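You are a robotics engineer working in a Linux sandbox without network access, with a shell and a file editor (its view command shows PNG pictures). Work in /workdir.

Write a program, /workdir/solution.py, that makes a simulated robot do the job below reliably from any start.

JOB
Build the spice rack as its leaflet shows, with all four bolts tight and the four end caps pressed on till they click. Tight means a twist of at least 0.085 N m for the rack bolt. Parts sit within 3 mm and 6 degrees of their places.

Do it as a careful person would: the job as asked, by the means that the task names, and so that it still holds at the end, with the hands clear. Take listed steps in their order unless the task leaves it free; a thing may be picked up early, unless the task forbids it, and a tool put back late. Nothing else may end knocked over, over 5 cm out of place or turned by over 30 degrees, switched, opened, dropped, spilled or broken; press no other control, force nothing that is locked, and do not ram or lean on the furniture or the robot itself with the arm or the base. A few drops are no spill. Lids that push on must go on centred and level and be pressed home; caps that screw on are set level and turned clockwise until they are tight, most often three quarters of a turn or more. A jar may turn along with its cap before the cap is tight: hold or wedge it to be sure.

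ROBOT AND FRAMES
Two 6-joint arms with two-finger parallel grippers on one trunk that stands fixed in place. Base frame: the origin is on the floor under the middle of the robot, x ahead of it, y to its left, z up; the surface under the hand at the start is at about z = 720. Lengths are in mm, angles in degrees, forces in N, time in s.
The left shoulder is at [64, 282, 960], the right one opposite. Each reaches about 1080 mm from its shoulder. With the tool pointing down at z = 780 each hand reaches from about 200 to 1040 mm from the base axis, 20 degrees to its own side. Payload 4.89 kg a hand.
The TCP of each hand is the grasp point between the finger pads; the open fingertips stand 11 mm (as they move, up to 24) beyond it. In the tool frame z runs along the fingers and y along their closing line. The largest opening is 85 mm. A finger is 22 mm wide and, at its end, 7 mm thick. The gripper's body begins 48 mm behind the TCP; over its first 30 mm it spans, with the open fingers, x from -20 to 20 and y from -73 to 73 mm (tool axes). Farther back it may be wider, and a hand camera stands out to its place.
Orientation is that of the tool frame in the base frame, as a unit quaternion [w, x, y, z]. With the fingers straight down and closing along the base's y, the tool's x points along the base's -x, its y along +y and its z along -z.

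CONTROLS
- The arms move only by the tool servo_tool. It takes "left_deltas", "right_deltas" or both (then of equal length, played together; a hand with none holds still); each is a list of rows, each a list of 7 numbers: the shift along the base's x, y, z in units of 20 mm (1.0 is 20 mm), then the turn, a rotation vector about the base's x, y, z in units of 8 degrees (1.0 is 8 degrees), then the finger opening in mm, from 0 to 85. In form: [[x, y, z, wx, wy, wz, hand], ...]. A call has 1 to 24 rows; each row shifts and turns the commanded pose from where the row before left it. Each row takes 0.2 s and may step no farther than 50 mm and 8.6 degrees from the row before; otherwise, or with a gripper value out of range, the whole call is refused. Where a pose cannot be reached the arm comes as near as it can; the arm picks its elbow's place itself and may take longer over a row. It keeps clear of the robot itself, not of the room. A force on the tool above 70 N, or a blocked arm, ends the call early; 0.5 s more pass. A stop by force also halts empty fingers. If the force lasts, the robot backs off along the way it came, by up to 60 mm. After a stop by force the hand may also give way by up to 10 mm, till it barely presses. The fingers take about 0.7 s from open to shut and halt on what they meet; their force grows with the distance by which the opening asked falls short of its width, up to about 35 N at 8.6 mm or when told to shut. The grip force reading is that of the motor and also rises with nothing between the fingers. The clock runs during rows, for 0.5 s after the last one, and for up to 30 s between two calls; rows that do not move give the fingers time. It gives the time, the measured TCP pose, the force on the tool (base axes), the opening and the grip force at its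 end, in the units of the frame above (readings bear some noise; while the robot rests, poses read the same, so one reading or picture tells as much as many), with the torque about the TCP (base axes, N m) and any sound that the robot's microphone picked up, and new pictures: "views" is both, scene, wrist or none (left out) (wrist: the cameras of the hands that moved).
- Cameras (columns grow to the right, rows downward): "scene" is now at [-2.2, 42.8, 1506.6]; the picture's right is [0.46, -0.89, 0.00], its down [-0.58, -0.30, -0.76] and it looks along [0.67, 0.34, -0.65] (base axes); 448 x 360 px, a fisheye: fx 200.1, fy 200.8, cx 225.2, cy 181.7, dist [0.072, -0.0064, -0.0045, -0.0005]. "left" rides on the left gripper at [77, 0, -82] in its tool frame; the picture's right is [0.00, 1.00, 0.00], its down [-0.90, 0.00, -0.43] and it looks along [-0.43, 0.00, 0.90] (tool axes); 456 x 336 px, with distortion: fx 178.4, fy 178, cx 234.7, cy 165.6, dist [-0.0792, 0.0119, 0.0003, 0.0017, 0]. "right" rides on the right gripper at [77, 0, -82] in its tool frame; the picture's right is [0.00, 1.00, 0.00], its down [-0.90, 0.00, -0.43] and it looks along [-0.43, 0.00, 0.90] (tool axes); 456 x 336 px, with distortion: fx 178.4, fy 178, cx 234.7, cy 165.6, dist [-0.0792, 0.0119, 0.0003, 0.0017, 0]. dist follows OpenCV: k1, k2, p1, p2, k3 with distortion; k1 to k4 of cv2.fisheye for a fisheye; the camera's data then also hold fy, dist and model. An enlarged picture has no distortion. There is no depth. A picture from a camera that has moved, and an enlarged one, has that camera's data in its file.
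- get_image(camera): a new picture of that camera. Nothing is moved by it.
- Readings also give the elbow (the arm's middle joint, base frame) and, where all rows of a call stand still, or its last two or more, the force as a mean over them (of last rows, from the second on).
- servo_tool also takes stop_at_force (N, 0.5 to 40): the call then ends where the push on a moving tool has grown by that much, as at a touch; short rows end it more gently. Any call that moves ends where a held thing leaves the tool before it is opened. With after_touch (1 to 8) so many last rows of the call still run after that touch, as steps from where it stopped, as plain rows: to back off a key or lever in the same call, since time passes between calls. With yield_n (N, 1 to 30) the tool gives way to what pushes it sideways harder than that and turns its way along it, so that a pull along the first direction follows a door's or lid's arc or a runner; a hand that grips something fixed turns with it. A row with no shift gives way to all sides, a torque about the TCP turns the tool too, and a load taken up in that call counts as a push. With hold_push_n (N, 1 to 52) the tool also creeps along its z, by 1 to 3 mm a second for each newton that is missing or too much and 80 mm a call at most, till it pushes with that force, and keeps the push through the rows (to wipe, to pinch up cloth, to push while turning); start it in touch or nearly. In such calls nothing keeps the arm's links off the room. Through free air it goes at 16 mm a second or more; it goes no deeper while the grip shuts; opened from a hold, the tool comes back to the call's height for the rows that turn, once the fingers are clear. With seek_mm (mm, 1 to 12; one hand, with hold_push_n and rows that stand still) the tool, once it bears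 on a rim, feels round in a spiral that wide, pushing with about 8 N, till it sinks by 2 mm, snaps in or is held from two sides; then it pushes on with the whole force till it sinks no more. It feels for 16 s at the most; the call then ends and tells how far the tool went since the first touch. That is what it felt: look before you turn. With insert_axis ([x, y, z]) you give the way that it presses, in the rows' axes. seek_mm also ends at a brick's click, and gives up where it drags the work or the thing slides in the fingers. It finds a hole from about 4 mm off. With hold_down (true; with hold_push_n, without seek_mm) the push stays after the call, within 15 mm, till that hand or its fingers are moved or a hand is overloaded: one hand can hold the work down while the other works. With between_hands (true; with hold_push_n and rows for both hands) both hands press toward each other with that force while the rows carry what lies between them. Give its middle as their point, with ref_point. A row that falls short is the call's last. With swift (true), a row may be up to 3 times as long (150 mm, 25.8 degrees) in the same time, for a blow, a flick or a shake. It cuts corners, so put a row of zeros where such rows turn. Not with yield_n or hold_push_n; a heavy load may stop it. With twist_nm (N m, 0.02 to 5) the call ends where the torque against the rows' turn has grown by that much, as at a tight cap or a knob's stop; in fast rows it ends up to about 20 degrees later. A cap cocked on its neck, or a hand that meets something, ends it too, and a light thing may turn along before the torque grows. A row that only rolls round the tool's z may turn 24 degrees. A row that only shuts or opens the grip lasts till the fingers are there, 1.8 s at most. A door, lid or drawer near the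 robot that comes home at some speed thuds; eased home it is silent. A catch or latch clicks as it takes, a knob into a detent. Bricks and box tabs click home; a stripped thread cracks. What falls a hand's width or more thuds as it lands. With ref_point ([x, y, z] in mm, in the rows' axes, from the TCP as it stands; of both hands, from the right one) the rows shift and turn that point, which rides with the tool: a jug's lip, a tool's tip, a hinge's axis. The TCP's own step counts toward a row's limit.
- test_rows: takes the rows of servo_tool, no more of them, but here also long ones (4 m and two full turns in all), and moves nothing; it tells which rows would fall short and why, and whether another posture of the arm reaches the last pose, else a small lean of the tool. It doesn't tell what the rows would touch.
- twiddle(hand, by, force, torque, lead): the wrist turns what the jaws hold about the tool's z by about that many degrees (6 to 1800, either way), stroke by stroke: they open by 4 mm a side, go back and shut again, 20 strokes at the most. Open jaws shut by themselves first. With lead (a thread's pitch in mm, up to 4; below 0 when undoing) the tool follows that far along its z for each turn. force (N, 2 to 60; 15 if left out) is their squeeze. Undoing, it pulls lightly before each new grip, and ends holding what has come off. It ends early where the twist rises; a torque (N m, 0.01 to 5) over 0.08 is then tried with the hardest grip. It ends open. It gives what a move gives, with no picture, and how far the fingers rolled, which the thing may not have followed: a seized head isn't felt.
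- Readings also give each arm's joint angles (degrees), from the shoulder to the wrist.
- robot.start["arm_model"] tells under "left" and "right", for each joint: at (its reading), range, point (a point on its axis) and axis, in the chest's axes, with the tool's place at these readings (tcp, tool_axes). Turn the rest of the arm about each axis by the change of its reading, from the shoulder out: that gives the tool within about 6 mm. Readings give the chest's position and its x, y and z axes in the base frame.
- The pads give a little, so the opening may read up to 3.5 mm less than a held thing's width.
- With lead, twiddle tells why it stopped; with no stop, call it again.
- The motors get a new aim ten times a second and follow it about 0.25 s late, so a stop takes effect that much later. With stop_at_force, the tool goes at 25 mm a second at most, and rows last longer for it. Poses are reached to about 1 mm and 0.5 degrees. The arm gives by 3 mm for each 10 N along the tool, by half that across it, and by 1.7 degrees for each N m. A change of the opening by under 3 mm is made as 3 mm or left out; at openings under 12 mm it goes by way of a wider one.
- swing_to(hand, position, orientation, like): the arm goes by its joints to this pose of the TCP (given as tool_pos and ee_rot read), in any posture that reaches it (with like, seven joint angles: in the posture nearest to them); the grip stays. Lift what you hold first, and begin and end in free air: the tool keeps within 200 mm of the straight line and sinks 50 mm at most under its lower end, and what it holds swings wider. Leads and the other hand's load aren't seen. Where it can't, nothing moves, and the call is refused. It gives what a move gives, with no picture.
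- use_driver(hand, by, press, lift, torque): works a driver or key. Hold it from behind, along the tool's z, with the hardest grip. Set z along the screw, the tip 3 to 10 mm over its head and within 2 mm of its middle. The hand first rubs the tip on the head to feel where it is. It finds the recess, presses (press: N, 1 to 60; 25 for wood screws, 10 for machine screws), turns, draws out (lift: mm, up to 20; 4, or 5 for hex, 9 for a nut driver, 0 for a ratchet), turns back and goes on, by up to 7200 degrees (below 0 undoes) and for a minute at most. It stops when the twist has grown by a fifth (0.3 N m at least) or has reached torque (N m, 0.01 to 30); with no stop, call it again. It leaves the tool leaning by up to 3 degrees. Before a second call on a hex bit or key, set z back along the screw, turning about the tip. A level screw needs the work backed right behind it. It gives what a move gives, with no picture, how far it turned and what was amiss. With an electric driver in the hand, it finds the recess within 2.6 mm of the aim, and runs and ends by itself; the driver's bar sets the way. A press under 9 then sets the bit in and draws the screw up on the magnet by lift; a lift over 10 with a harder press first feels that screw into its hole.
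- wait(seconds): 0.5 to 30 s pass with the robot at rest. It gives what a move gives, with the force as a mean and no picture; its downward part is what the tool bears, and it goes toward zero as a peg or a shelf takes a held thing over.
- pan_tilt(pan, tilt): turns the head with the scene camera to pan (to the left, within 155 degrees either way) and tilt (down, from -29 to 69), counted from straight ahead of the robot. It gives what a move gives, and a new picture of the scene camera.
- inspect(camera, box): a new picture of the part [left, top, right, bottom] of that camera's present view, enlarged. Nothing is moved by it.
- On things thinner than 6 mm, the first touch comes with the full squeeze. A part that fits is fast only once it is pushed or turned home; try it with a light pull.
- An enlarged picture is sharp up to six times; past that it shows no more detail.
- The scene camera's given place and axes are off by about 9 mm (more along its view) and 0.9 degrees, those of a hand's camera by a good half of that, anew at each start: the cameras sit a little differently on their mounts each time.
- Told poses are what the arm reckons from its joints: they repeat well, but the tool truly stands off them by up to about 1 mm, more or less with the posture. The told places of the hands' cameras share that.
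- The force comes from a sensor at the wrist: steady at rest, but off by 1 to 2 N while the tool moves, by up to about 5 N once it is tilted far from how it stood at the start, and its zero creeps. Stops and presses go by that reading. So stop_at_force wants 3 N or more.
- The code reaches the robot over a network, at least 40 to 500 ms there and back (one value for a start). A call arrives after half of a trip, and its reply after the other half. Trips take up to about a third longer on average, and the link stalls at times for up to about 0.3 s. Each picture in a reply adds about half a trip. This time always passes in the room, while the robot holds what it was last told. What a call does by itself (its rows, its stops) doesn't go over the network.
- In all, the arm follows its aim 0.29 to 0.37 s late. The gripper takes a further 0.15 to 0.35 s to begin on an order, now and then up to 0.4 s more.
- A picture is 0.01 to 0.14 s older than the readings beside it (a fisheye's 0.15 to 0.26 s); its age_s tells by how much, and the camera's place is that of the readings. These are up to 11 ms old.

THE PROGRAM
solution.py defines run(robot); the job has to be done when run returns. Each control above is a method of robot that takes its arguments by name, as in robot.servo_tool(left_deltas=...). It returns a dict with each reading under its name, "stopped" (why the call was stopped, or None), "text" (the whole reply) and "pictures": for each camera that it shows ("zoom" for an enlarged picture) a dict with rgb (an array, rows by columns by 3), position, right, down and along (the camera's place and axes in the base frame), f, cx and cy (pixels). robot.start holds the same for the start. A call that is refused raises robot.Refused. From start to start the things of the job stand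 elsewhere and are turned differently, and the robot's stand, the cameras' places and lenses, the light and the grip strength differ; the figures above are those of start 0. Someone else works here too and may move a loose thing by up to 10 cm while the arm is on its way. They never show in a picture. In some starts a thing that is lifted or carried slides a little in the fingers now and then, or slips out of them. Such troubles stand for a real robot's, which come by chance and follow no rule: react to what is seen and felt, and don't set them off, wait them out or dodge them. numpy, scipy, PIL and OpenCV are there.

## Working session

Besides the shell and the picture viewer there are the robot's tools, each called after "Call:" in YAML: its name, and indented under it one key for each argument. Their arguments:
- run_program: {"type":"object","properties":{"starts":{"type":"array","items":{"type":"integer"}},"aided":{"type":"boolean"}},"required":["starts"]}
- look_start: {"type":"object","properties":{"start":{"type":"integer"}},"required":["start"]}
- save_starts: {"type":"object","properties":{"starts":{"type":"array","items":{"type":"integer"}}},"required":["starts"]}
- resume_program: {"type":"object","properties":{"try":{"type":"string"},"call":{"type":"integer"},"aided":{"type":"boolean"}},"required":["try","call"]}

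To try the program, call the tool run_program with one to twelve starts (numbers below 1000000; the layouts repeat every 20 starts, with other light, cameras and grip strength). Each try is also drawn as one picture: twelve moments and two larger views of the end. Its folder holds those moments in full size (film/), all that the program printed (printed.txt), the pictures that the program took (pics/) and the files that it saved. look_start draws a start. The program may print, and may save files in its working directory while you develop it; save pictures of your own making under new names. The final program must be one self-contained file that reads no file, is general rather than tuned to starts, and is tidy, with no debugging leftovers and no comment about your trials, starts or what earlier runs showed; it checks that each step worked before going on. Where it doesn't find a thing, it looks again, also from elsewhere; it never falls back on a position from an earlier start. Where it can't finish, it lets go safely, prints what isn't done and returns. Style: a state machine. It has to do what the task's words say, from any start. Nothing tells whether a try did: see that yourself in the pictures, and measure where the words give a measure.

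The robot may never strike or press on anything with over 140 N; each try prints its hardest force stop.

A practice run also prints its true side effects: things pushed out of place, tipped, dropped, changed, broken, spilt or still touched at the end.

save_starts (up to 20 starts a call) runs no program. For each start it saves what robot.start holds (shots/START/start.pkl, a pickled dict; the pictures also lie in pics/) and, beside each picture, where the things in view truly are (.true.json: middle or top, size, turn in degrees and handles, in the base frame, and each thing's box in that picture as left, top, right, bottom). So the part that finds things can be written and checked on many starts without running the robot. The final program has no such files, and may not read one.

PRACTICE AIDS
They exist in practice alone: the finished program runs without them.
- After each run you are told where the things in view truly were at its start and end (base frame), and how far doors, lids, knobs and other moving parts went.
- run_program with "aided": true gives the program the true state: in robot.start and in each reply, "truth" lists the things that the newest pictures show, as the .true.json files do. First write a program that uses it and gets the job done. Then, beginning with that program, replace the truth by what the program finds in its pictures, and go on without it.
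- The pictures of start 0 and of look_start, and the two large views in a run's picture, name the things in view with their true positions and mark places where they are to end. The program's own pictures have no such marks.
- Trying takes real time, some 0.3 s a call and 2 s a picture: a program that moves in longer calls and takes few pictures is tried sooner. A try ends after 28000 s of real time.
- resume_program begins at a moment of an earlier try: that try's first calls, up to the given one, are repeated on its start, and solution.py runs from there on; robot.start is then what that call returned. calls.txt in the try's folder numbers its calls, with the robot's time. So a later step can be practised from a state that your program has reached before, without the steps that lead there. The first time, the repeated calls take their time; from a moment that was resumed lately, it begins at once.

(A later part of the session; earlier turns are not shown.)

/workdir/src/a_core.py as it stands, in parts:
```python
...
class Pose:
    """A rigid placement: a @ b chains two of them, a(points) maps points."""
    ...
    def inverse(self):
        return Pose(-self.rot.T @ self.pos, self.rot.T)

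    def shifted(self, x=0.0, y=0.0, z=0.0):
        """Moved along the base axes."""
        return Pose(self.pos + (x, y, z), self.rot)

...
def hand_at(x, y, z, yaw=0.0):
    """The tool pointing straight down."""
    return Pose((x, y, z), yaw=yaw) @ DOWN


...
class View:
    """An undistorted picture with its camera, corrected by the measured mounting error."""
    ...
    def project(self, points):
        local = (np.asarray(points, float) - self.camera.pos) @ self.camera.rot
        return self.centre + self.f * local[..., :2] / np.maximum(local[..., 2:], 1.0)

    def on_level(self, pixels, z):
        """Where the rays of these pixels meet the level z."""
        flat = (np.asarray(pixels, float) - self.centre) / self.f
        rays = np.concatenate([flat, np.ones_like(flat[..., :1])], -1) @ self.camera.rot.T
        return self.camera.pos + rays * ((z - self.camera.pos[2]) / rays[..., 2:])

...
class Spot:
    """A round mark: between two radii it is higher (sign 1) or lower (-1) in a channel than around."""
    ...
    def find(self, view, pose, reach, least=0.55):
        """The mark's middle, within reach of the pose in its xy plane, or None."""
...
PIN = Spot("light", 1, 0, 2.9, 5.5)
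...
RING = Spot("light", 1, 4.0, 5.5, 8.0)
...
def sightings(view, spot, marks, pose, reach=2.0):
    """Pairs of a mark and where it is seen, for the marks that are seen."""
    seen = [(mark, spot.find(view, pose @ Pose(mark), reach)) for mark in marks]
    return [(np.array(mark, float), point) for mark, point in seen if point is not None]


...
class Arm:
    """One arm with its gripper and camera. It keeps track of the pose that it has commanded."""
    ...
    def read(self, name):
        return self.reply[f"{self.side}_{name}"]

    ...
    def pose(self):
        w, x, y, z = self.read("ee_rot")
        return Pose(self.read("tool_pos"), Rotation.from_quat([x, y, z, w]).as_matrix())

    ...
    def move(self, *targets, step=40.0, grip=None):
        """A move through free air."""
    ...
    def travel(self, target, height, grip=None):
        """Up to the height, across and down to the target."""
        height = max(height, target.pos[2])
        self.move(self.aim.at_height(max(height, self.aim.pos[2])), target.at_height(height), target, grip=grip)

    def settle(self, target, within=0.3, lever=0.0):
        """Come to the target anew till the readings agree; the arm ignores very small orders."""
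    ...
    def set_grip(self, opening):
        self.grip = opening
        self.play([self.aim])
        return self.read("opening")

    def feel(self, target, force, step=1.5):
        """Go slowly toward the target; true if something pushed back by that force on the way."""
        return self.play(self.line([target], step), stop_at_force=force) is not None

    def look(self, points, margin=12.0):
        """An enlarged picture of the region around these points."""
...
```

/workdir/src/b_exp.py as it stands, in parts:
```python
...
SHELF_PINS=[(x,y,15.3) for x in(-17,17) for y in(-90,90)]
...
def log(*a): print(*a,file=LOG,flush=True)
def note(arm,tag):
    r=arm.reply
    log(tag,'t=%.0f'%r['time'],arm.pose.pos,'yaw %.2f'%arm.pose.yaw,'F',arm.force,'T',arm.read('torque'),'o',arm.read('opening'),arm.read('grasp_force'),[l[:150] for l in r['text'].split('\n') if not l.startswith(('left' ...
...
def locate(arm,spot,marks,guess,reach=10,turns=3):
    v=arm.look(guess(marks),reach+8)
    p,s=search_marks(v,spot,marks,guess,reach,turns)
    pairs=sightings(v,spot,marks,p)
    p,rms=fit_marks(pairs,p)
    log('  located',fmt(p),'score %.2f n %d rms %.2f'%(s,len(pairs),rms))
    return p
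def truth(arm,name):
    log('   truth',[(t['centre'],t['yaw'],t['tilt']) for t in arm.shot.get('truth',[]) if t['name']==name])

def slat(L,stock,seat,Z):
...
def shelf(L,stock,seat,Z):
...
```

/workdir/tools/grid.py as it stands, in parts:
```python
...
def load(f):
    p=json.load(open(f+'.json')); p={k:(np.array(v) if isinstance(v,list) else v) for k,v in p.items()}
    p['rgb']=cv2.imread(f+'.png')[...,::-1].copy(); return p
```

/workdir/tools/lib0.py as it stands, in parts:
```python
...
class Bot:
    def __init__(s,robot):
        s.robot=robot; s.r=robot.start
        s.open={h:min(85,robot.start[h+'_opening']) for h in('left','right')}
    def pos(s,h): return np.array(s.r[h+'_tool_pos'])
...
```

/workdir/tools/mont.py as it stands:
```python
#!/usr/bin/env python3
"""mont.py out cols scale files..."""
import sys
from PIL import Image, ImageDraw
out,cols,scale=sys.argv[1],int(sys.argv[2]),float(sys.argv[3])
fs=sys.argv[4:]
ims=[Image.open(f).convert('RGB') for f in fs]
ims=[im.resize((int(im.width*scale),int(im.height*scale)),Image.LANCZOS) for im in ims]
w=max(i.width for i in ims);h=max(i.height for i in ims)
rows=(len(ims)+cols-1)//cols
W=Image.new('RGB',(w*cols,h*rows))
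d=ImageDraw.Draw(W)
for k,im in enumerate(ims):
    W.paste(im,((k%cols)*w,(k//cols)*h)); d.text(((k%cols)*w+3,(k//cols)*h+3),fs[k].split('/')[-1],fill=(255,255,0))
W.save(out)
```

View /workdir/runs/012_start0/film.png

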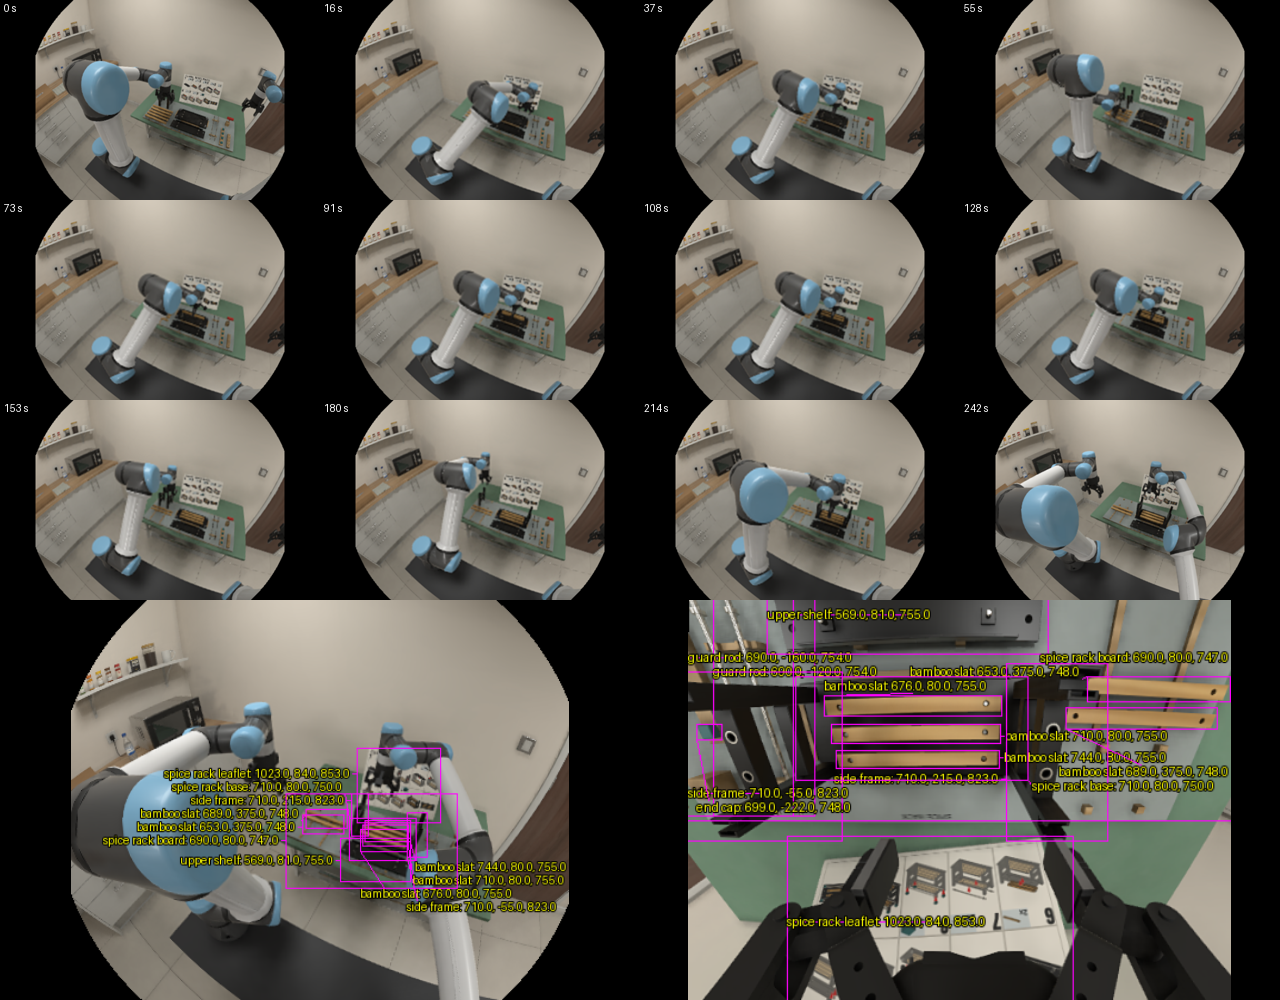

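```bash
cd /workdir && ls pics runs/00[3-6]_start0/pics runs/00[3-6]_start0/*.png | head -120; cat runs/011_start0/printed.txt
```

```text
runs/003_start0/film.png
runs/004_start0/film.png
runs/005_start0/film.png
runs/006_start0/film.png

pics:

runs/003_start0/pics:
000_left.json
000_left.png
000_right.json
000_right.png
000_scene.json
000_scene.png
001_scene.json
001_scene.png
002_zoom.json
002_zoom.png
003_zoom.json
003_zoom.png
004_zoom.json
004_zoom.png
005_zoom.json
005_zoom.png
006_zoom.json
006_zoom.png

runs/004_start0/pics:
000_left.json
000_left.png
000_right.json
000_right.png
000_scene.json
000_scene.png
004_right.json
004_right.png
005_zoom.json
005_zoom.png
006_zoom.json
006_zoom.png
007_zoom.json
007_zoom.png
008_zoom.json
008_zoom.png
009_zoom.json
009_zoom.png
010_zoom.json
010_zoom.png
011_zoom.json
011_zoom.png
014_zoom.json
014_zoom.png
015_zoom.json
015_zoom.png
016_zoom.json
016_zoom.png
018_zoom.json
018_zoom.png
019_zoom.json
019_zoom.png
022_zoom.json
022_zoom.png
023_zoom.json
023_zoom.png
024_zoom.json
024_zoom.png
028_zoom.json
028_zoom.png
029_zoom.json
029_zoom.png
030_zoom.json
030_zoom.png
033_zoom.json
033_zoom.png
034_zoom.json
034_zoom.png
035_zoom.json
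035_zoom.png
036_zoom.json
036_zoom.png

runs/005_start0/pics:
000_left.json
000_left.png
000_right.json
000_right.png
000_scene.json
000_scene.png
058_left.json
058_left.png
059_zoom.json
059_zoom.png
061_zoom.json
061_zoom.png
064_zoom.json
064_zoom.png
066_zoom.json
066_zoom.png

runs/006_start0/pics:
000_left.json
000_left.png
000_right.json
000_right.png
000_scene.json
000_scene.png
Traceback (most recent call last):
  File "solution.py", line 446, in run
    shelf(L,base@Pose((-140,0,17)),base@Pose((0,0,133)),Z+20)
    ~~~~~^^^^^^^^^^^^^^^^^^^^^^^^^^^^^^^^^^^^^^^^^^^^^^^^^^^^
  File "solution.py", line 418, in shelf
    L.move(L.aim.shifted(z=25),step=10)
    ~~~~~~^^^^^^^^^^^^^^^^^^^^^^^^^^^^^
  File "solution.py", line 270, in move
    raise Trouble(f"a move was cut short: {stop}")
<run_path>.Trouble: a move was cut short: stopped in row 4 (left hand): the held thing left the tool; the commanded pose is now the measured one
```

```bash
cd /workdir && python3 tools/mont.py /tmp/m.png 3 1.1 runs/003_start0/pics/00[2-6]_zoom.png; python3 tools/mont.py /tmp/m2.png 5 0.6 runs/004_start0/pics/*_zoom.png
```

```text
(no output)
```

View /tmp/m2.png

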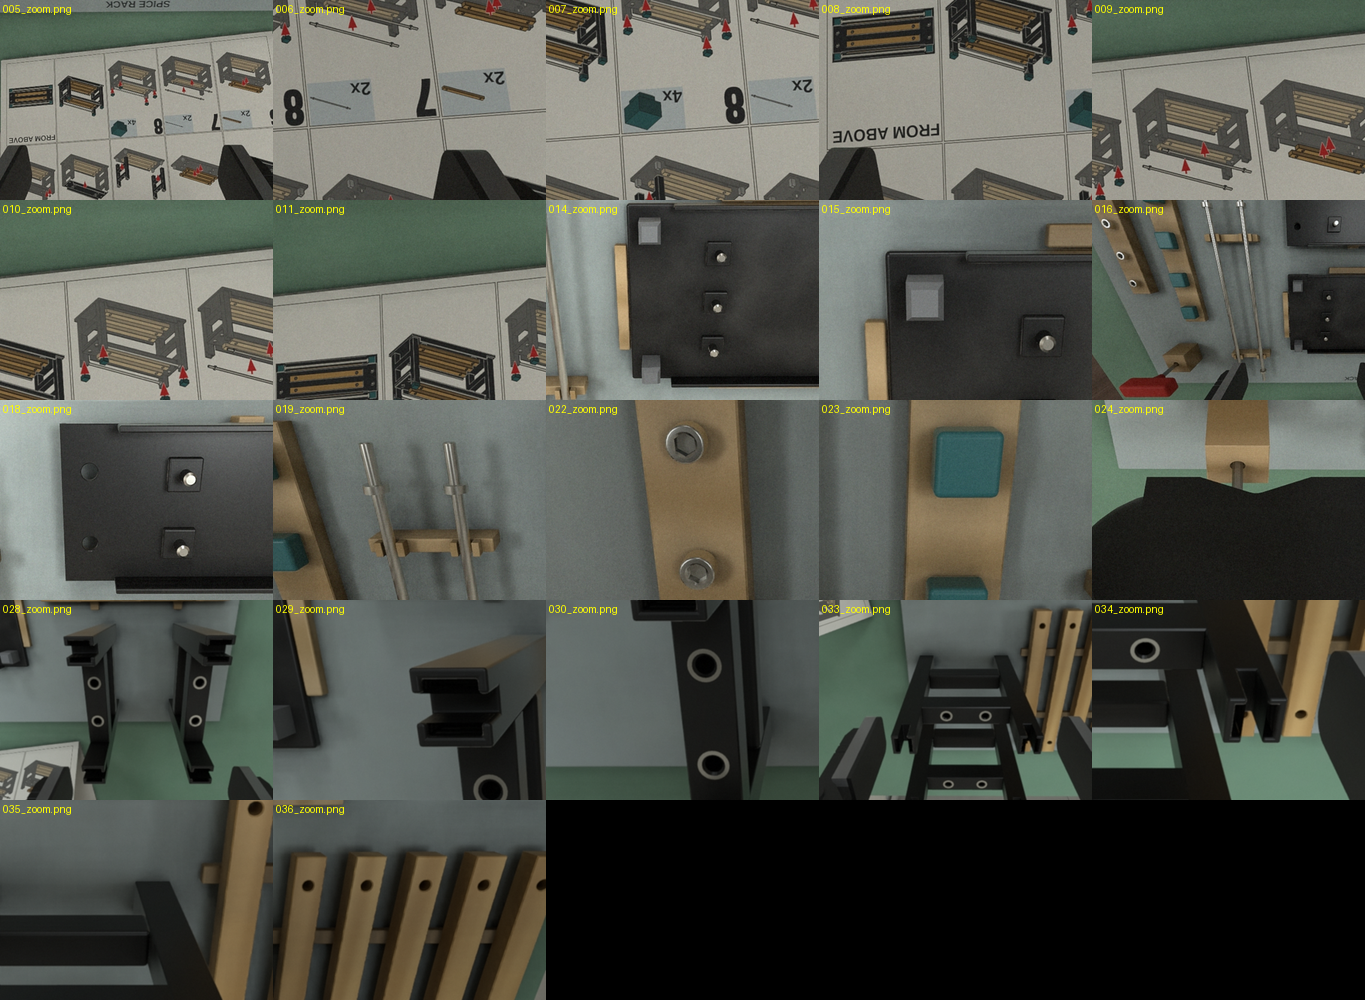

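View /tmp/m.png

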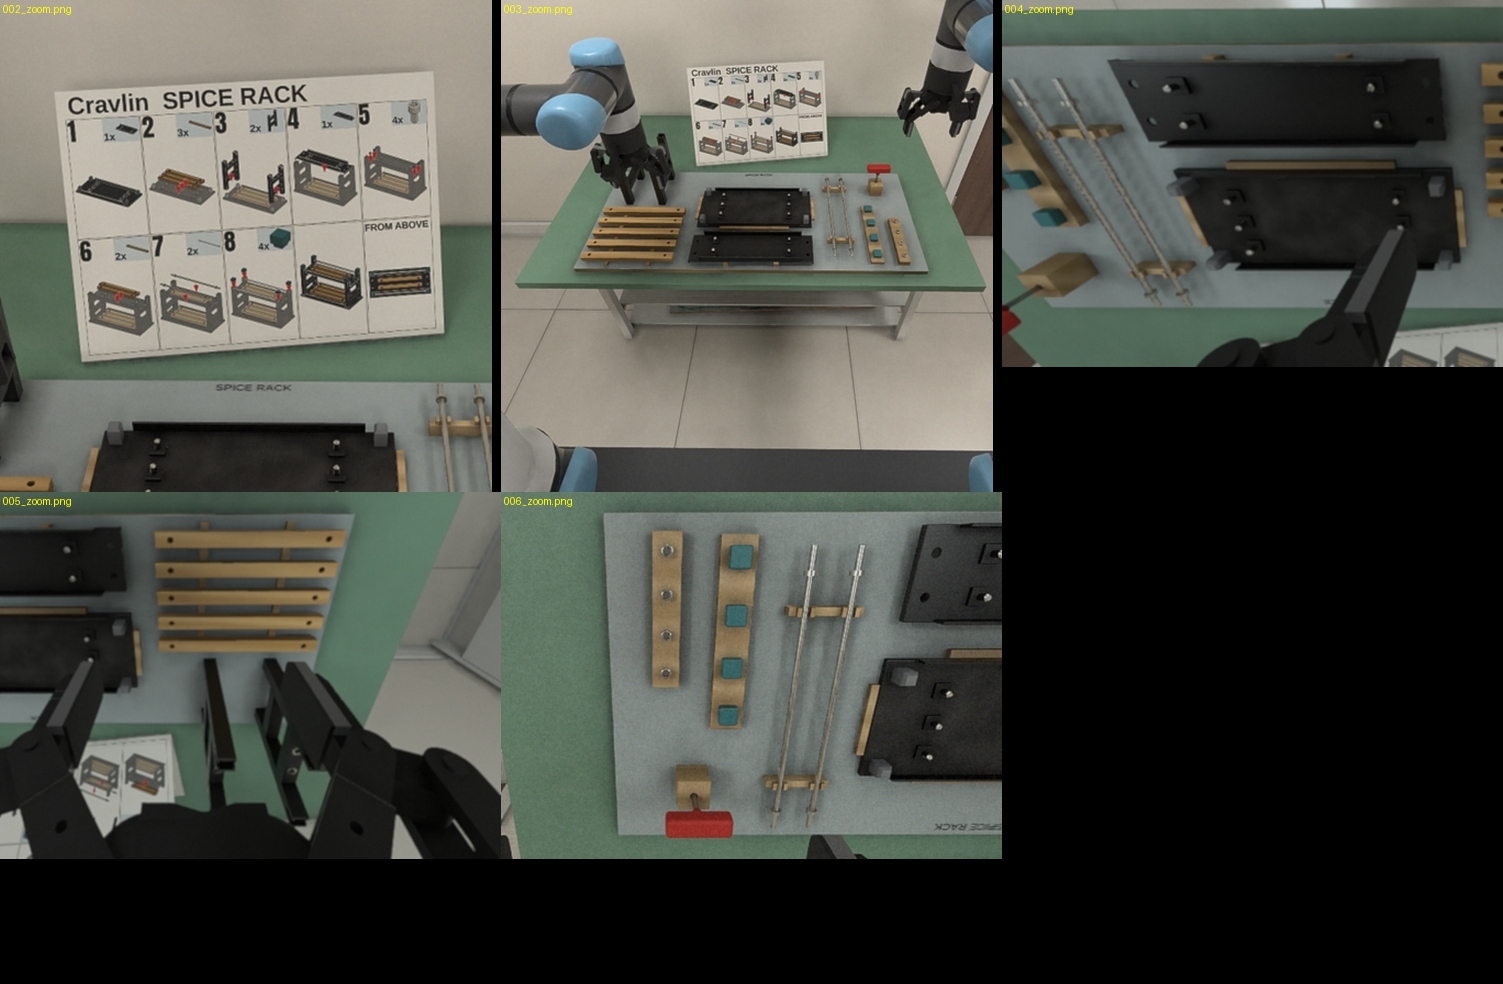

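```bash
cd /workdir && cat > /tmp/body.py <<'EOF'
def run(robot):
    L,R=Arm(robot,'left'),Arm(robot,'right')
    L.mount=np.array([-5.6,-2.05,-6.6,-.19,-.6,.28]); base=Pose((709.9,80.8,735.2)); Z=970
    R.mount=np.array([-1.02,0.0,-5.0,.03,-.33,.18])
    L.set_grip(85); L.move(L.aim.shifted(z=60))
    L.travel(hand_at(450,480,1050),1050)
    data=[]
    for x,y,z,yaw in((40,-135,215,0),(0,-30,280,0),(0,-30,280,-90),(0,-30,280,90),(0,-135,300,90),(0,-135,300,-90),(0,-135,215,-90),(0,-135,215,0),(0,-135,215,90),(0,-70,215,90)):
        try: R.travel(base@hand_at(x,y,z,yaw),950)
        except Trouble as e: log(e); continue
        marks=[(a,b,130) for a in(-18,18) for b in(-135,135) if y>-50 or b<0]
        data.append((R.look(base(marks),20).picture,marks))
    pickle.dump(data,open('cal.pkl','wb'))
    R.travel(hand_at(450,-480,1050),1050)
    shelf(L,base@Pose((-140,0,17)),base@Pose((0,0,133)),Z+20)
    L.travel(base@hand_at(0,10,320,90),Z,grip=85)
    sh=locate(L,PIN,SHELF_PINS,base@Pose((0,0,133))); truth(L,'upper shelf')
    L.travel(hand_at(450,480,1050),1050)
EOF
cat src/a_core.py src/b_exp.py /tmp/body.py > solution.py
```

```text
(no output)
```

Call:
resume_program:
  try: "011_start0"
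  call: 114
  aided: true

```text
start 0: the program ran to its end; ended at 334 s after 49 calls; force stops 0; side effects: none; picture: runs/013_start0/film.png
truly, at the start (base frame, mm): bamboo slat middle [545.0, 375.0, 748.0], turned -90.0 degrees; bamboo slat middle [581.0, 375.0, 748.0], turned -90.0 degrees; bamboo slat middle [617.0, 375.0, 748.0], turned -90.0 degrees; bamboo slat middle [653.0, 375.0, 748.0], turned -90.0 degrees; bamboo slat middle [689.0, 375.0, 748.0], turned -90.0 degrees; side frame middle [782.0, 430.0, 815.0], turned -90.0 degrees; guard rod middle [690.0, -120.0, 754.0], turned 0.0 degrees; side frame middle [782.0, 340.0, 815.0], turned -90.0 degrees; guard rod middle [690.0, -160.0, 754.0], turned 0.0 degrees; upper shelf middle [570.0, 80.0, 755.0], turned -90.0 degrees; end cap middle [555.0, -222.0, 748.0], turned -90.0 degrees; end cap middle [603.0, -222.0, 748.0], turned -90.0 degrees; end cap middle [651.0, -222.0, 748.0], turned -90.0 degrees; end cap middle [699.0, -222.0, 748.0], turned -90.0 degrees; red hex key middle [780.0, -255.0, 787.0], turned 0.0 degrees; spice rack base middle [710.0, 80.0, 750.0], turned -90.0 degrees
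truly, at the end (base frame, mm): bamboo slat middle [744.0, 80.0, 755.0], turned -90.0 degrees; bamboo slat middle [710.0, 80.0, 755.0], turned -90.0 degrees; bamboo slat middle [676.0, 80.0, 755.0], turned -90.0 degrees; bamboo slat middle [653.0, 375.0, 748.0], turned -90.0 degrees; bamboo slat middle [689.0, 375.0, 748.0], turned -90.0 degrees; side frame middle [710.0, 215.0, 823.0], turned -90.0 degrees; guard rod middle [690.0, -120.0, 754.0], turned 0.0 degrees; side frame middle [710.0, -55.0, 823.0], turned -90.0 degrees; guard rod middle [690.0, -160.0, 754.0], turned 0.0 degrees; upper shelf middle [710.0, 80.0, 871.0], turned -90.0 degrees; end cap middle [555.0, -222.0, 748.0], turned -90.0 degrees; end cap middle [603.0, -222.0, 748.0], turned -90.0 degrees; end cap middle [651.0, -222.0, 748.0], turned -90.0 degrees; end cap middle [699.0, -222.0, 748.0], turned -90.0 degrees
```

```bash
cd /workdir && cat runs/013_start0/log.txt; tail -3 runs/013_start0/calls.txt; python3 tools/mont.py /tmp/m.png 4 0.8 runs/013_start0/pics/*_zoom.png
```

```text
  located [568.63  81.24 752.2 ] yaw 0.17 score 0.88 n 4 rms 0.23
at shelf t=295 [569.2  82.3 763.8] yaw 90.00 F [-0.1 -0.6  0.6] T [0.1, -0.01, 0.02] o 85.2 0.0 []
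gripped t=297 [569.1  82.2 763.2] yaw 90.16 F [-0.4  0.1  0.8] T [0.17, -0.05, 0.11] o 78.8 34.8 []
over t=303 [710.4  81.2 934.1] yaw 90.00 F [ 0.3  0.  -1.8] T [0.03, 0.03, 0.01] o 78.8 35.1 []
   truth [([710.0, 79.0, 927.0], -90.0, 0)]
  in hand [array([-16.03, -90.14,  15.3 ]), array([ 17.  , -90.03,  15.3 ])] held [ 0.94  0.46 11.  ] 89.99052683961949
settled t=314 [710.   81.6 927.6] yaw 90.16 F [ 0.4 -0.1 -2.4] T [0.04, 0.04, 0.04] o 78.8 34.7 []
  want [709.9   81.84 879.7 ] yaw 90.00
down t=324 [710.   81.4 879. ] yaw 90.16 F [ 0.2  0.3 -1.5] T [-0.07, 0.0, 0.03] o 78.8 34.4 ["stopped in row 11 (left hand): the force on the tool changed by as much as was asked; the commanded pose now lies on the row's line, as far along as t"]
open t=325 [710.1  81.5 879.1] yaw 90.16 F [-0.2 -0.1  0.9] T [0.04, -0.01, 0.01] o 85.2 0.1 []
  located [709.92  80.58 868.2 ] yaw 0.27 score 0.86 n 4 rms 0.31
   truth [([710.0, 80.0, 871.0], -90.0, 0)]
161 329.4 s servo_tool
162 329.8 s inspect
163 334.0 s servo_tool
```

View /tmp/m.png

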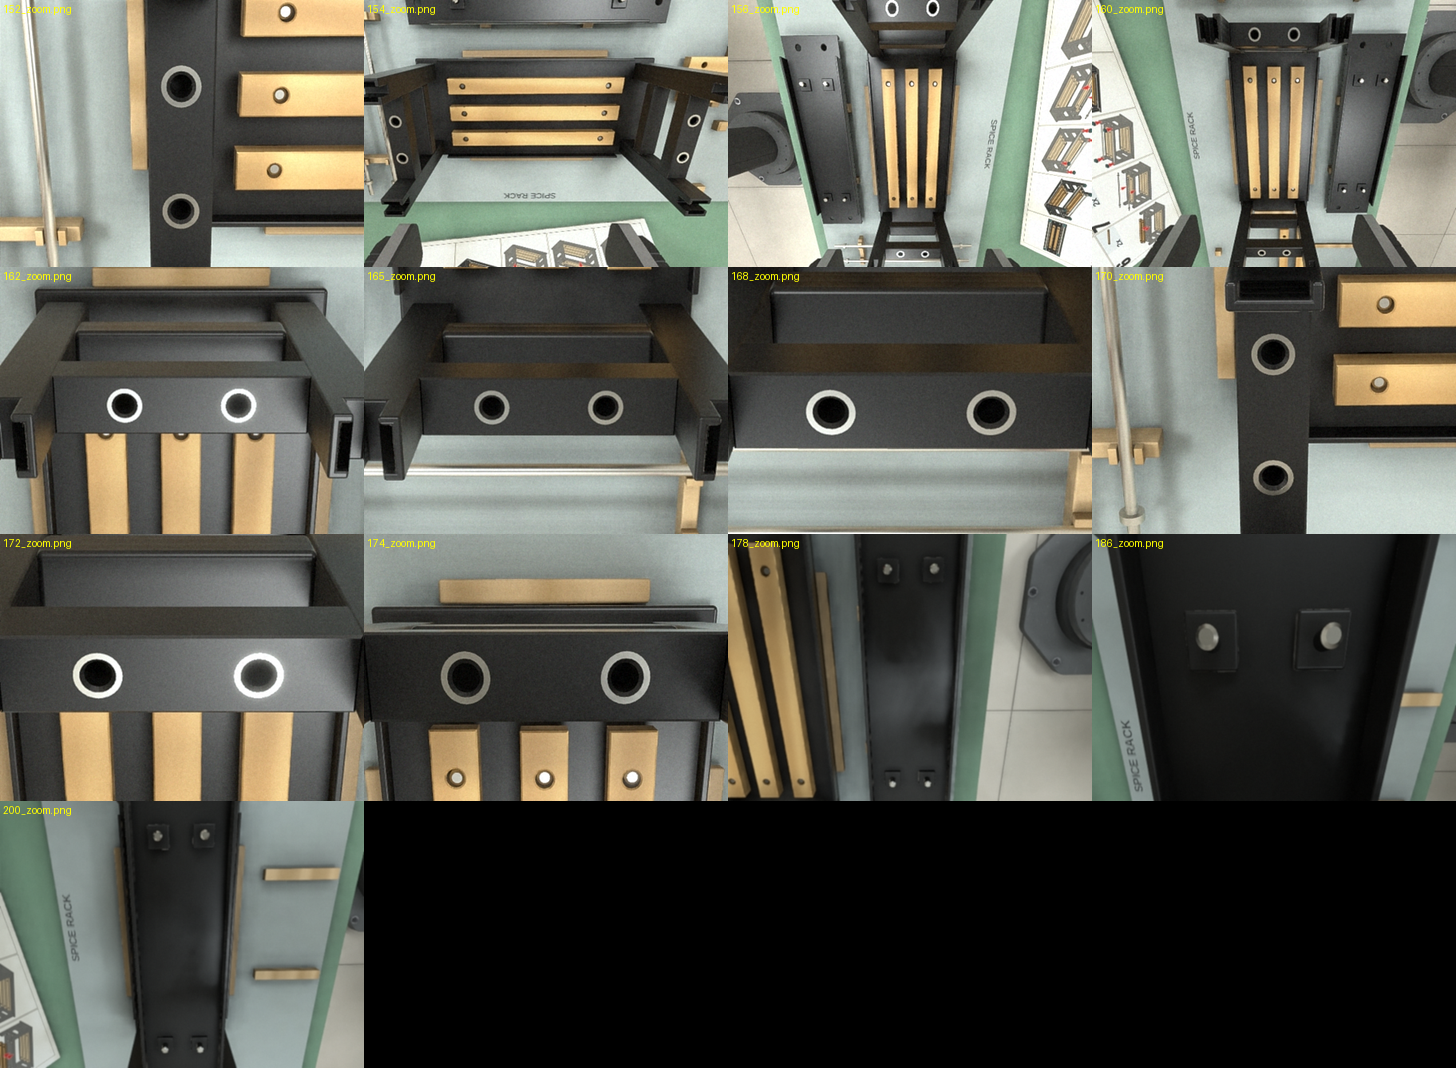

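```bash
cd /workdir && cat > /tmp/c.py <<'EOF'
exec(open('src/a_core.py').read())
import pickle
np.set_printoptions(precision=2,suppress=True,linewidth=200)
data=pickle.load(open('runs/013_start0/cal.pkl','rb'))
base=Pose((709.9,80.8,735.2)); m0=np.array([-1.02,0.0,-5.0,.03,-.33,.18])
seen=[]
for pic,marks in data:
    v=View(pic,m0)
    pairs=sightings(v,RING,marks,base,4)
    print([(q-base(m))[:2] for m,q in pairs])
    seen.append((pic,np.array([m for m,_ in pairs]),v.project([q for _,q in pairs])))
for sub in (range(10),(0,4,5,6,7,8),(1,2,3,6,7,8),(4,5,6,8)):
    def res(x):
        b=base@Pose((x[6],x[7],0),yaw=x[8])
        return np.concatenate([(View(pic,x[:6]).on_level(uv,b(m)[0,2])-b(m))[:,:2].ravel() for pic,m,uv in [seen[i] for i in sub]]+[x[:6]*.01])
    s=least_squares(res,np.zeros(9),loss='soft_l1',f_scale=.3)
    print(s.x,np.sqrt((s.fun**2).mean()))
EOF
python3 /tmp/c.py
```

```text
[array([0.93, 0.07]), array([ 1.22, -0.04])]
[array([ 1.16, -0.23]), array([1.11, 0.78]), array([ 1.27, -0.3 ]), array([1.27, 0.73])]
[array([ 0.27, -1.12]), array([ 0.4 , -1.27])]
[array([-0.21,  0.72]), array([-0.32,  2.22]), array([-0.03,  0.61]), array([-0.1 ,  2.26])]
[array([0.29, 1.05]), array([0.5 , 0.98])]
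[array([ 0.2 , -0.62]), array([ 0.3 , -0.71])]
[array([ 0.29, -1.22]), array([ 0.48, -1.27])]
[array([1.31, 0.08]), array([ 1.49, -0.03])]
[array([0.06, 1.37]), array([0.37, 1.28])]
[array([-0.05,  0.76]), array([0.21, 0.67])]
[-1.17 -0.85 -4.33  0.08 -0.3   0.11  0.04  0.1   0.1 ] 0.13943788039779806
[-1.06 -1.41 -3.87 -0.06 -0.33  0.33  0.96  0.08 -0.29] 0.07243647166304759
[-1.21 -0.89 -4.46  0.09 -0.3   0.09 -0.01  0.07  0.12] 0.12437502815491036
[-2.71 -1.74 -4.26 -0.15  0.16 -0.62 -1.51  0.1   0.78] 0.04631509067954947
```

```bash
cd /workdir && cat >> src/b_exp.py <<'EOF'
HEAD=Spot("wood",-1,0,5,8)
def bolt_pick(R,stock,Z):
    R.travel(stock@hand_at(77,0,70,0),Z,grip=22)
    v=R.look(stock([(0,0,0)]),14)
    q=HEAD.find(v,stock,6); log('  head',q-stock.pos)
    p=Pose(q,stock.rot); g=hand_at(0,0,24-5,0)
    R.move(p@Pose((0,0,12))@g); R.settle(p@Pose((0,0,12))@g,.3)
    R.feel(p@g,5,3); note(R,'at bolt')
    R.set_grip(0); note(R,'gripped')
    held=R.pose.inverse()@p
    R.move(R.aim.shifted(z=20),step=7); note(R,'lifted')
    R.look((R.pose@held)([(0,0,0),(0,0,-17)]),10)
    return held
def say(arm,tag,r):
    arm.reply=r; arm.aim=arm.pose; arm.grip=r[arm.side+'_opening']; note(arm,tag)
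    log('   ',[l for l in r['text'].split('\n') if not l.startswith(('left','right','time','chest','head'))],[k for k in r if not k.startswith(('left','right'))])
EOF
cat > /tmp/body.py <<'EOF'
def run(robot):
    L,R=Arm(robot,'left'),Arm(robot,'right')
    L.mount=np.array([-5.6,-2.05,-6.6,-.19,-.6,.28]); base=Pose((709.94,80.9,735.2),yaw=.1); Z=970
    R.mount=np.array([-1.17,-.85,-4.33,.08,-.3,.11])
    R.travel(base@hand_at(77,-135,215,0),Z)
    R.look(base([(-18,-135,133),(18,-135,133)]),14)
    R.look(base([(-18,-135,133)]),5)
    held=bolt_pick(R,base@Pose((-160,-365,22)),Z)
    seat=base@Pose((-18,-135,139))
    tool=seat@held.inverse()
    R.travel(tool.shifted(z=45),Z)
    R.move(tool.shifted(z=15)); R.settle(tool.shifted(z=15),.25); note(R,'over'); log('want',tool.pos)
    R.look(seat([(0,0,0)]),16)
    R.feel(tool,4,1); note(R,'touch')
    R.look(seat([(0,0,0)]),16)
    say(R,'tw',robot.twiddle(hand='right',by=360,lead=1.0))
    R.look(seat([(0,0,0)]),25)
EOF
cat src/a_core.py src/b_exp.py /tmp/body.py > solution.py
```

```text
(no output)
```

Call:
resume_program:
  try: "013_start0"
  call: 163
  aided: true

```text
start 0: the program ran to its end; ended at 400 s after 23 calls; force stops 0; side effects: none; picture: runs/014_start0/film.png
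truly, at the start (base frame, mm): bamboo slat middle [545.0, 375.0, 748.0], turned -90.0 degrees; bamboo slat middle [581.0, 375.0, 748.0], turned -90.0 degrees; bamboo slat middle [617.0, 375.0, 748.0], turned -90.0 degrees; bamboo slat middle [653.0, 375.0, 748.0], turned -90.0 degrees; bamboo slat middle [689.0, 375.0, 748.0], turned -90.0 degrees; side frame middle [782.0, 430.0, 815.0], turned -90.0 degrees; guard rod middle [690.0, -120.0, 754.0], turned 0.0 degrees; side frame middle [782.0, 340.0, 815.0], turned -90.0 degrees; guard rod middle [690.0, -160.0, 754.0], turned 0.0 degrees; upper shelf middle [570.0, 80.0, 755.0], turned -90.0 degrees; end cap middle [555.0, -222.0, 748.0], turned -90.0 degrees; end cap middle [603.0, -222.0, 748.0], turned -90.0 degrees; end cap middle [651.0, -222.0, 748.0], turned -90.0 degrees; end cap middle [699.0, -222.0, 748.0], turned -90.0 degrees; red hex key middle [780.0, -255.0, 787.0], turned 0.0 degrees; spice rack base middle [710.0, 80.0, 750.0], turned -90.0 degrees
truly, at the end (base frame, mm): bamboo slat middle [744.0, 80.0, 755.0], turned -90.0 degrees; bamboo slat middle [710.0, 80.0, 755.0], turned -90.0 degrees; bamboo slat middle [676.0, 80.0, 755.0], turned -90.0 degrees; bamboo slat middle [653.0, 375.0, 748.0], turned -90.0 degrees; bamboo slat middle [689.0, 375.0, 748.0], turned -90.0 degrees; side frame middle [710.0, 215.0, 823.0], turned -90.0 degrees; guard rod middle [690.0, -120.0, 754.0], turned 0.0 degrees; side frame middle [710.0, -55.0, 823.0], turned -90.0 degrees; guard rod middle [690.0, -160.0, 754.0], turned 0.0 degrees; upper shelf middle [710.0, 80.0, 871.0], turned -90.0 degrees; rack bolt middle [692.0, -55.0, 870.0], turned -90.0 degrees; end cap middle [555.0, -222.0, 748.0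], turned -90.0 degrees; rack bolt middle [585.0, -285.0, 749.0], turned -90.0 degrees; end cap middle [603.0, -222.0, 748.0], turned -90.0 degrees; rack bolt middle [620.0, -285.0, 749.0], turned -90.0 degrees; end cap middle [651.0, -222.0, 748.0], turned -90.0 degrees
```

```bash
cd /workdir && cat runs/014_start0/log.txt; tail -5 runs/014_start0/calls.txt; python3 tools/mont.py /tmp/m.png 4 0.8 runs/014_start0/pics/*_zoom.png
```

```text
  head [-0.63 -0.04  0.  ]
at bolt t=356 [ 550.5 -285.4  777.1] yaw 0.34 F [-0.2  0.2  0.5] T [-0.06, -0.04, 0.01] o 22.3 0.0 []
gripped t=357 [ 550.4 -285.4  777.2] yaw 0.34 F [-0.4 -0.3  2. ] T [-0.01, -0.02, -0.01] o 8.4 34.5 []
lifted t=359 [ 549.8 -285.2  796.6] yaw 0.34 F [ 0.1 -0.3 -0.2] T [0.02, -0.01, -0.03] o 8.4 35.5 []
over t=366 [692.5 -54.9 909.3] yaw 0.34 F [-0.2  0.3  0.4] T [-0.08, -0.03, 0.0] o 8.4 34.8 []
want [692.63 -55.11 894.2 ]
touch t=370 [692.5 -54.6 899.5] yaw 0.34 F [-0.1 -0.1  0.9] T [-0.03, -0.06, 0.0] o 8.4 34.8 ["stopped in row 14 (right hand): the force on the tool changed by as much as was asked; the commanded pose now lies on the row's line, as far along as "]
tw t=400 [692.3 -54.5 898.6] yaw 0.11 F [-0.1 -0.2 -0.3] T [-0.01, -0.03, 0.0] o 14.8 0.1 ['fingers rolled: 360.0', 'strokes: 4']
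    ['fingers rolled: 360.0', 'strokes: 4'] ['stopped', 'text', 'time', 'chest position', 'chest axes', 'head pan, tilt', 'fingers rolled', 'strokes', 'truth', 'pictures']
182 366.6 s inspect
183 370.5 s servo_tool
184 370.8 s inspect
185 399.7 s twiddle
186 400.1 s inspect
```

View /tmp/m.png

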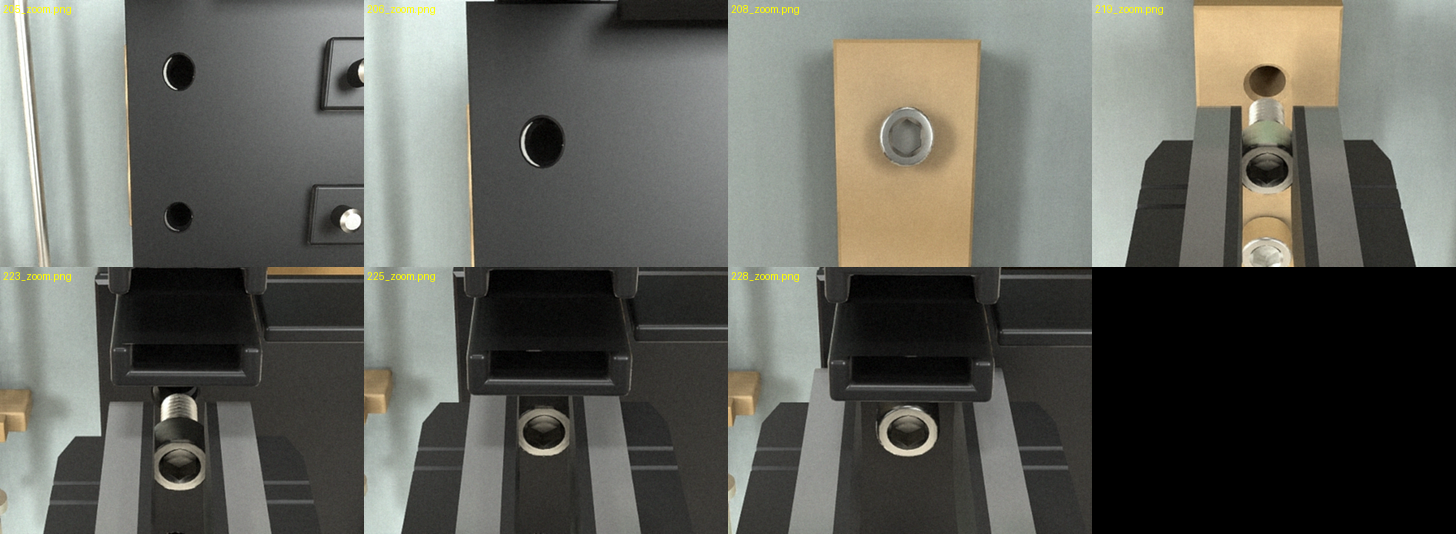

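```bash
cd /workdir && cat > /tmp/body.py <<'EOF'
def run(robot):
    L,R=Arm(robot,'left'),Arm(robot,'right')
    L.mount=np.array([-5.6,-2.05,-6.6,-.19,-.6,.28]); base=Pose((709.94,80.9,735.2),yaw=.1); Z=970
    R.mount=np.array([-1.17,-.85,-4.33,.08,-.3,.11])
    seat=base@Pose((-18,-135,139))
    for k in range(3):
        r=robot.twiddle(hand='right',by=1800,lead=1.0,torque=0.14)
        say(R,'tw',r); log(r['text'][:600])
        R.look(seat([(0,0,0)]),25); truth(R,'rack bolt')
EOF
cat src/a_core.py src/b_exp.py /tmp/body.py > solution.py
```

```text
(no output)
```

Call:
resume_program:
  try: "014_start0"
  call: 185
  aided: true

```text
start 0: the program ran to its end; ended at 546 s after 6 calls; force stops 0; side effects: none; picture: runs/015_start0/film.png
truly, at the start (base frame, mm): bamboo slat middle [545.0, 375.0, 748.0], turned -90.0 degrees; bamboo slat middle [581.0, 375.0, 748.0], turned -90.0 degrees; bamboo slat middle [617.0, 375.0, 748.0], turned -90.0 degrees; bamboo slat middle [653.0, 375.0, 748.0], turned -90.0 degrees; bamboo slat middle [689.0, 375.0, 748.0], turned -90.0 degrees; side frame middle [782.0, 430.0, 815.0], turned -90.0 degrees; guard rod middle [690.0, -120.0, 754.0], turned 0.0 degrees; side frame middle [782.0, 340.0, 815.0], turned -90.0 degrees; guard rod middle [690.0, -160.0, 754.0], turned 0.0 degrees; upper shelf middle [570.0, 80.0, 755.0], turned -90.0 degrees; end cap middle [555.0, -222.0, 748.0], turned -90.0 degrees; end cap middle [603.0, -222.0, 748.0], turned -90.0 degrees; end cap middle [651.0, -222.0, 748.0], turned -90.0 degrees; end cap middle [699.0, -222.0, 748.0], turned -90.0 degrees; red hex key middle [780.0, -255.0, 787.0], turned 0.0 degrees; spice rack base middle [710.0,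 80.0, 750.0], turned -90.0 degrees
truly, at the end (base frame, mm): bamboo slat middle [744.0, 80.0, 755.0], turned -90.0 degrees; bamboo slat middle [710.0, 80.0, 755.0], turned -90.0 degrees; bamboo slat middle [676.0, 80.0, 755.0], turned -90.0 degrees; bamboo slat middle [653.0, 375.0, 748.0], turned -90.0 degrees; bamboo slat middle [689.0, 375.0, 748.0], turned -90.0 degrees; side frame middle [710.0, 215.0, 823.0], turned -90.0 degrees; guard rod middle [690.0, -120.0, 754.0], turned 0.0 degrees; side frame middle [710.0, -55.0, 823.0], turned -90.0 degrees; guard rod middle [690.0, -160.0, 754.0], turned 0.0 degrees; upper shelf middle [710.0, 80.0, 871.0], turned -90.0 degrees; rack bolt middle [692.0, -55.0, 865.0], turned -120.0 degrees; end cap middle [603.0, -222.0, 748.0], turned -90.0 degrees; rack bolt middle [620.0, -285.0, 749.0], turned -90.0 degrees; end cap middle [651.0, -222.0, 748.0], turned -90.0 degrees; rack bolt middle [655.0, -285.0, 749.0], turned -90.0 degrees; end cap middle [699.0, -222.0, 748.0], turned -90.0 degrees
```

```bash
cd /workdir && cat runs/015_start0/log.txt; tail -5 runs/015_start0/calls.txt; python3 tools/mont.py /tmp/m.png 4 0.8 runs/015_start0/pics/*_zoom.png
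```

```text
tw t=464 [691.4 -55.4 895.9] yaw -130.31 F [-0.4  0.4 -0.4] T [-0.1, -0.06, 0.0] o 14.8 0.1 ['fingers rolled: 1030.0', 'strokes: 7']
    ['fingers rolled: 1030.0', 'strokes: 7'] ['stopped', 'text', 'time', 'chest position', 'chest axes', 'head pan, tilt', 'fingers rolled', 'strokes', 'truth', 'pictures']
time: 463.8
left_tool_pos: [449.0, 479.5, 1050.5]
left_ee_rot: [0.002, 0.003, 1.0, -0.001]
left_ft_force: [-0.3, -0.4, 0.8]
left_mean force: [-0.27, -0.48, 1.0]
left_torque: [0.06, -0.04, 0.01]
left_opening: 85.2
left_grasp_force: 0.0
left_joint angles: [-28.7, -15.7, 0.0, 117.0, 101.5, 89.8, -29.1]
left_elbow: [-37.9, 359.0, 1369.0]
right_tool_pos: [691.4, -55.4, 895.9]
right_ee_rot: [-0.003, 0.907, 0.42, 0.0]
right_ft_force: [-0.4, 0.4, -0.4]
right_mean force: [-0.33, 0.2, -0.3]
right_torque: [-0.1, -0.06, 0.0]
right_opening: 14.8
right_grasp_force: 0.1
right_joint angles: [19.3, 37.4, 0.0, 
   truth [([692.0, -55.0, 868.0], -40.0, 0)]
tw t=532 [691.6 -55.3 894.3] yaw 35.52 F [-0.1  0.2  0.3] T [-0.08, -0.03, -0.01] o 14.8 0.1 ['fingers rolled: 767.0', 'strokes: 7', 'stopped: the twist at the wrist rose to the torque asked for']
    ['fingers rolled: 767.0', 'strokes: 7', 'stopped: the twist at the wrist rose to the torque asked for'] ['stopped', 'text', 'time', 'chest position', 'chest axes', 'head pan, tilt', 'fingers rolled', 'strokes', 'truth', 'pictures']
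time: 531.8
left_tool_pos: [449.0, 479.5, 1050.5]
left_ee_rot: [0.002, 0.003, 1.0, -0.001]
left_ft_force: [-0.1, -0.3, 1.1]
left_mean force: [-0.17, -0.33, 1.04]
left_torque: [0.05, 0.01, 0.01]
left_opening: 85.2
left_grasp_force: 0.0
left_joint angles: [-28.7, -15.7, 0.0, 117.0, 101.5, 89.8, -29.1]
left_elbow: [-37.9, 359.0, 1369.0]
right_tool_pos: [691.6, -55.3, 894.3]
right_ee_rot: [-0.009, -0.305, 0.952, 0.003]
right_ft_force: [-0.1, 0.2, 0.3]
right_mean force: [-0.14, 0.14, 0.32]
right_torque: [-0.08, -0.03, -0.01]
right_opening: 14.8
right_grasp_force: 0.1
right_joint angles: [19.3, 38.0
   truth [([692.0, -55.0, 865.0], -114.0, 0)]
tw t=545 [691.7 -55.1 894.3] yaw 29.65 F [-0.2  0.3 -0.1] T [-0.07, -0.03, 0.0] o 14.8 0.1 ['fingers rolled: 1.0', 'strokes: 2', 'stopped: the twist at the wrist rose to the torque asked for']
    ['fingers rolled: 1.0', 'strokes: 2', 'stopped: the twist at the wrist rose to the torque asked for'] ['stopped', 'text', 'time', 'chest position', 'chest axes', 'head pan, tilt', 'fingers rolled', 'strokes', 'truth', 'pictures']
time: 544.8
left_tool_pos: [449.0, 479.4, 1050.5]
left_ee_rot: [0.002, 0.003, 1.0, -0.001]
left_ft_force: [-0.3, -0.3, 1.1]
left_mean force: [-0.22, -0.38, 1.05]
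left_torque: [0.05, -0.03, 0.02]
left_opening: 85.2
left_grasp_force: 0.1
left_joint angles: [-28.7, -15.7, 0.0, 117.0, 101.5, 89.8, -29.1]
left_elbow: [-37.9, 359.0, 1369.0]
right_tool_pos: [691.7, -55.1, 894.3]
right_ee_rot: [-0.009, -0.256, 0.967, 0.004]
right_ft_force: [-0.2, 0.3, -0.1]
right_mean force: [-0.16, 0.24, 0.03]
right_torque: [-0.07, -0.03, 0.0]
right_opening: 14.8
right_grasp_force: 0.1
right_joint angles: [19.3, 38.0
   truth [([692.0, -55.0, 865.0], -120.0, 0)]
187 464.2 s inspect
188 531.8 s twiddle
189 532.2 s inspect
190 544.8 s twiddle
191 545.2 s inspect
```

```bash
cd /workdir && cat >> src/b_exp.py <<'EOF'
def bolt(robot,R,stock,seat,Z,yaw=0):
    held=bolt_pick(R,stock,Z)
    tool=seat@Pose(yaw=yaw)@held.inverse()
    R.travel(tool.shifted(z=45),Z)
    R.move(tool.shifted(z=15)); R.settle(tool.shifted(z=15),.25); note(R,'over'); log('want',tool.pos)
    R.feel(tool,4,1); note(R,'touch')
    for k in range(4):
        r=robot.twiddle(hand=R.side,by=1800,lead=1.0,torque=0.16)
        say(R,'tw',r)
        if r['stopped']: break
    R.move(R.aim.shifted(z=60),step=15)
def park(A):
    A.travel(hand_at(450,480 if A.side=='left' else -480,1050),1050)
EOF
cat > /tmp/body.py <<'EOF'
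def run(robot):
    L,R=Arm(robot,'left'),Arm(robot,'right')
    L.mount=np.array([-5.6,-2.05,-6.6,-.19,-.6,.28]); base=Pose((709.94,80.9,735.2),yaw=.1); Z=970
    R.mount=np.array([-1.17,-.85,-4.33,.08,-.3,.11])
    seat=base@Pose((-18,-135,139))
    for tq in (.2,.26,.32):
        r=robot.twiddle(hand='right',by=90,lead=1.0,torque=tq)
        say(R,'tw',r); log([(t['centre'],t['yaw']) for t in r['truth'] if t['name']=='rack bolt'])
        R.look(seat([(0,0,0)]),25); truth(R,'rack bolt')
    R.move(R.aim.shifted(z=60),step=15)
    bolt(robot,R,base@Pose((-125,-365,22)),base@Pose((18,-135,139)),Z)
    R.travel(base@hand_at(77,-135,215,0),Z)
    R.look(base([(-18,-135,133),(18,-135,133)]),14)
    park(R)
    bolt(robot,L,base@Pose((-90,-365,22)),base@Pose((18,135,139)),Z)
    bolt(robot,L,base@Pose((-55,-365,22)),base@Pose((-18,135,139)),Z)
    slat(L,base@Pose((-57,295,20)),base@Pose((17,0,152)),Z)
    slat(L,base@Pose((-21,295,20)),base@Pose((-17,0,152)),Z)
    park(L)
EOF
cat src/a_core.py src/b_exp.py /tmp/body.py > solution.py
```

```text
(no output)
```

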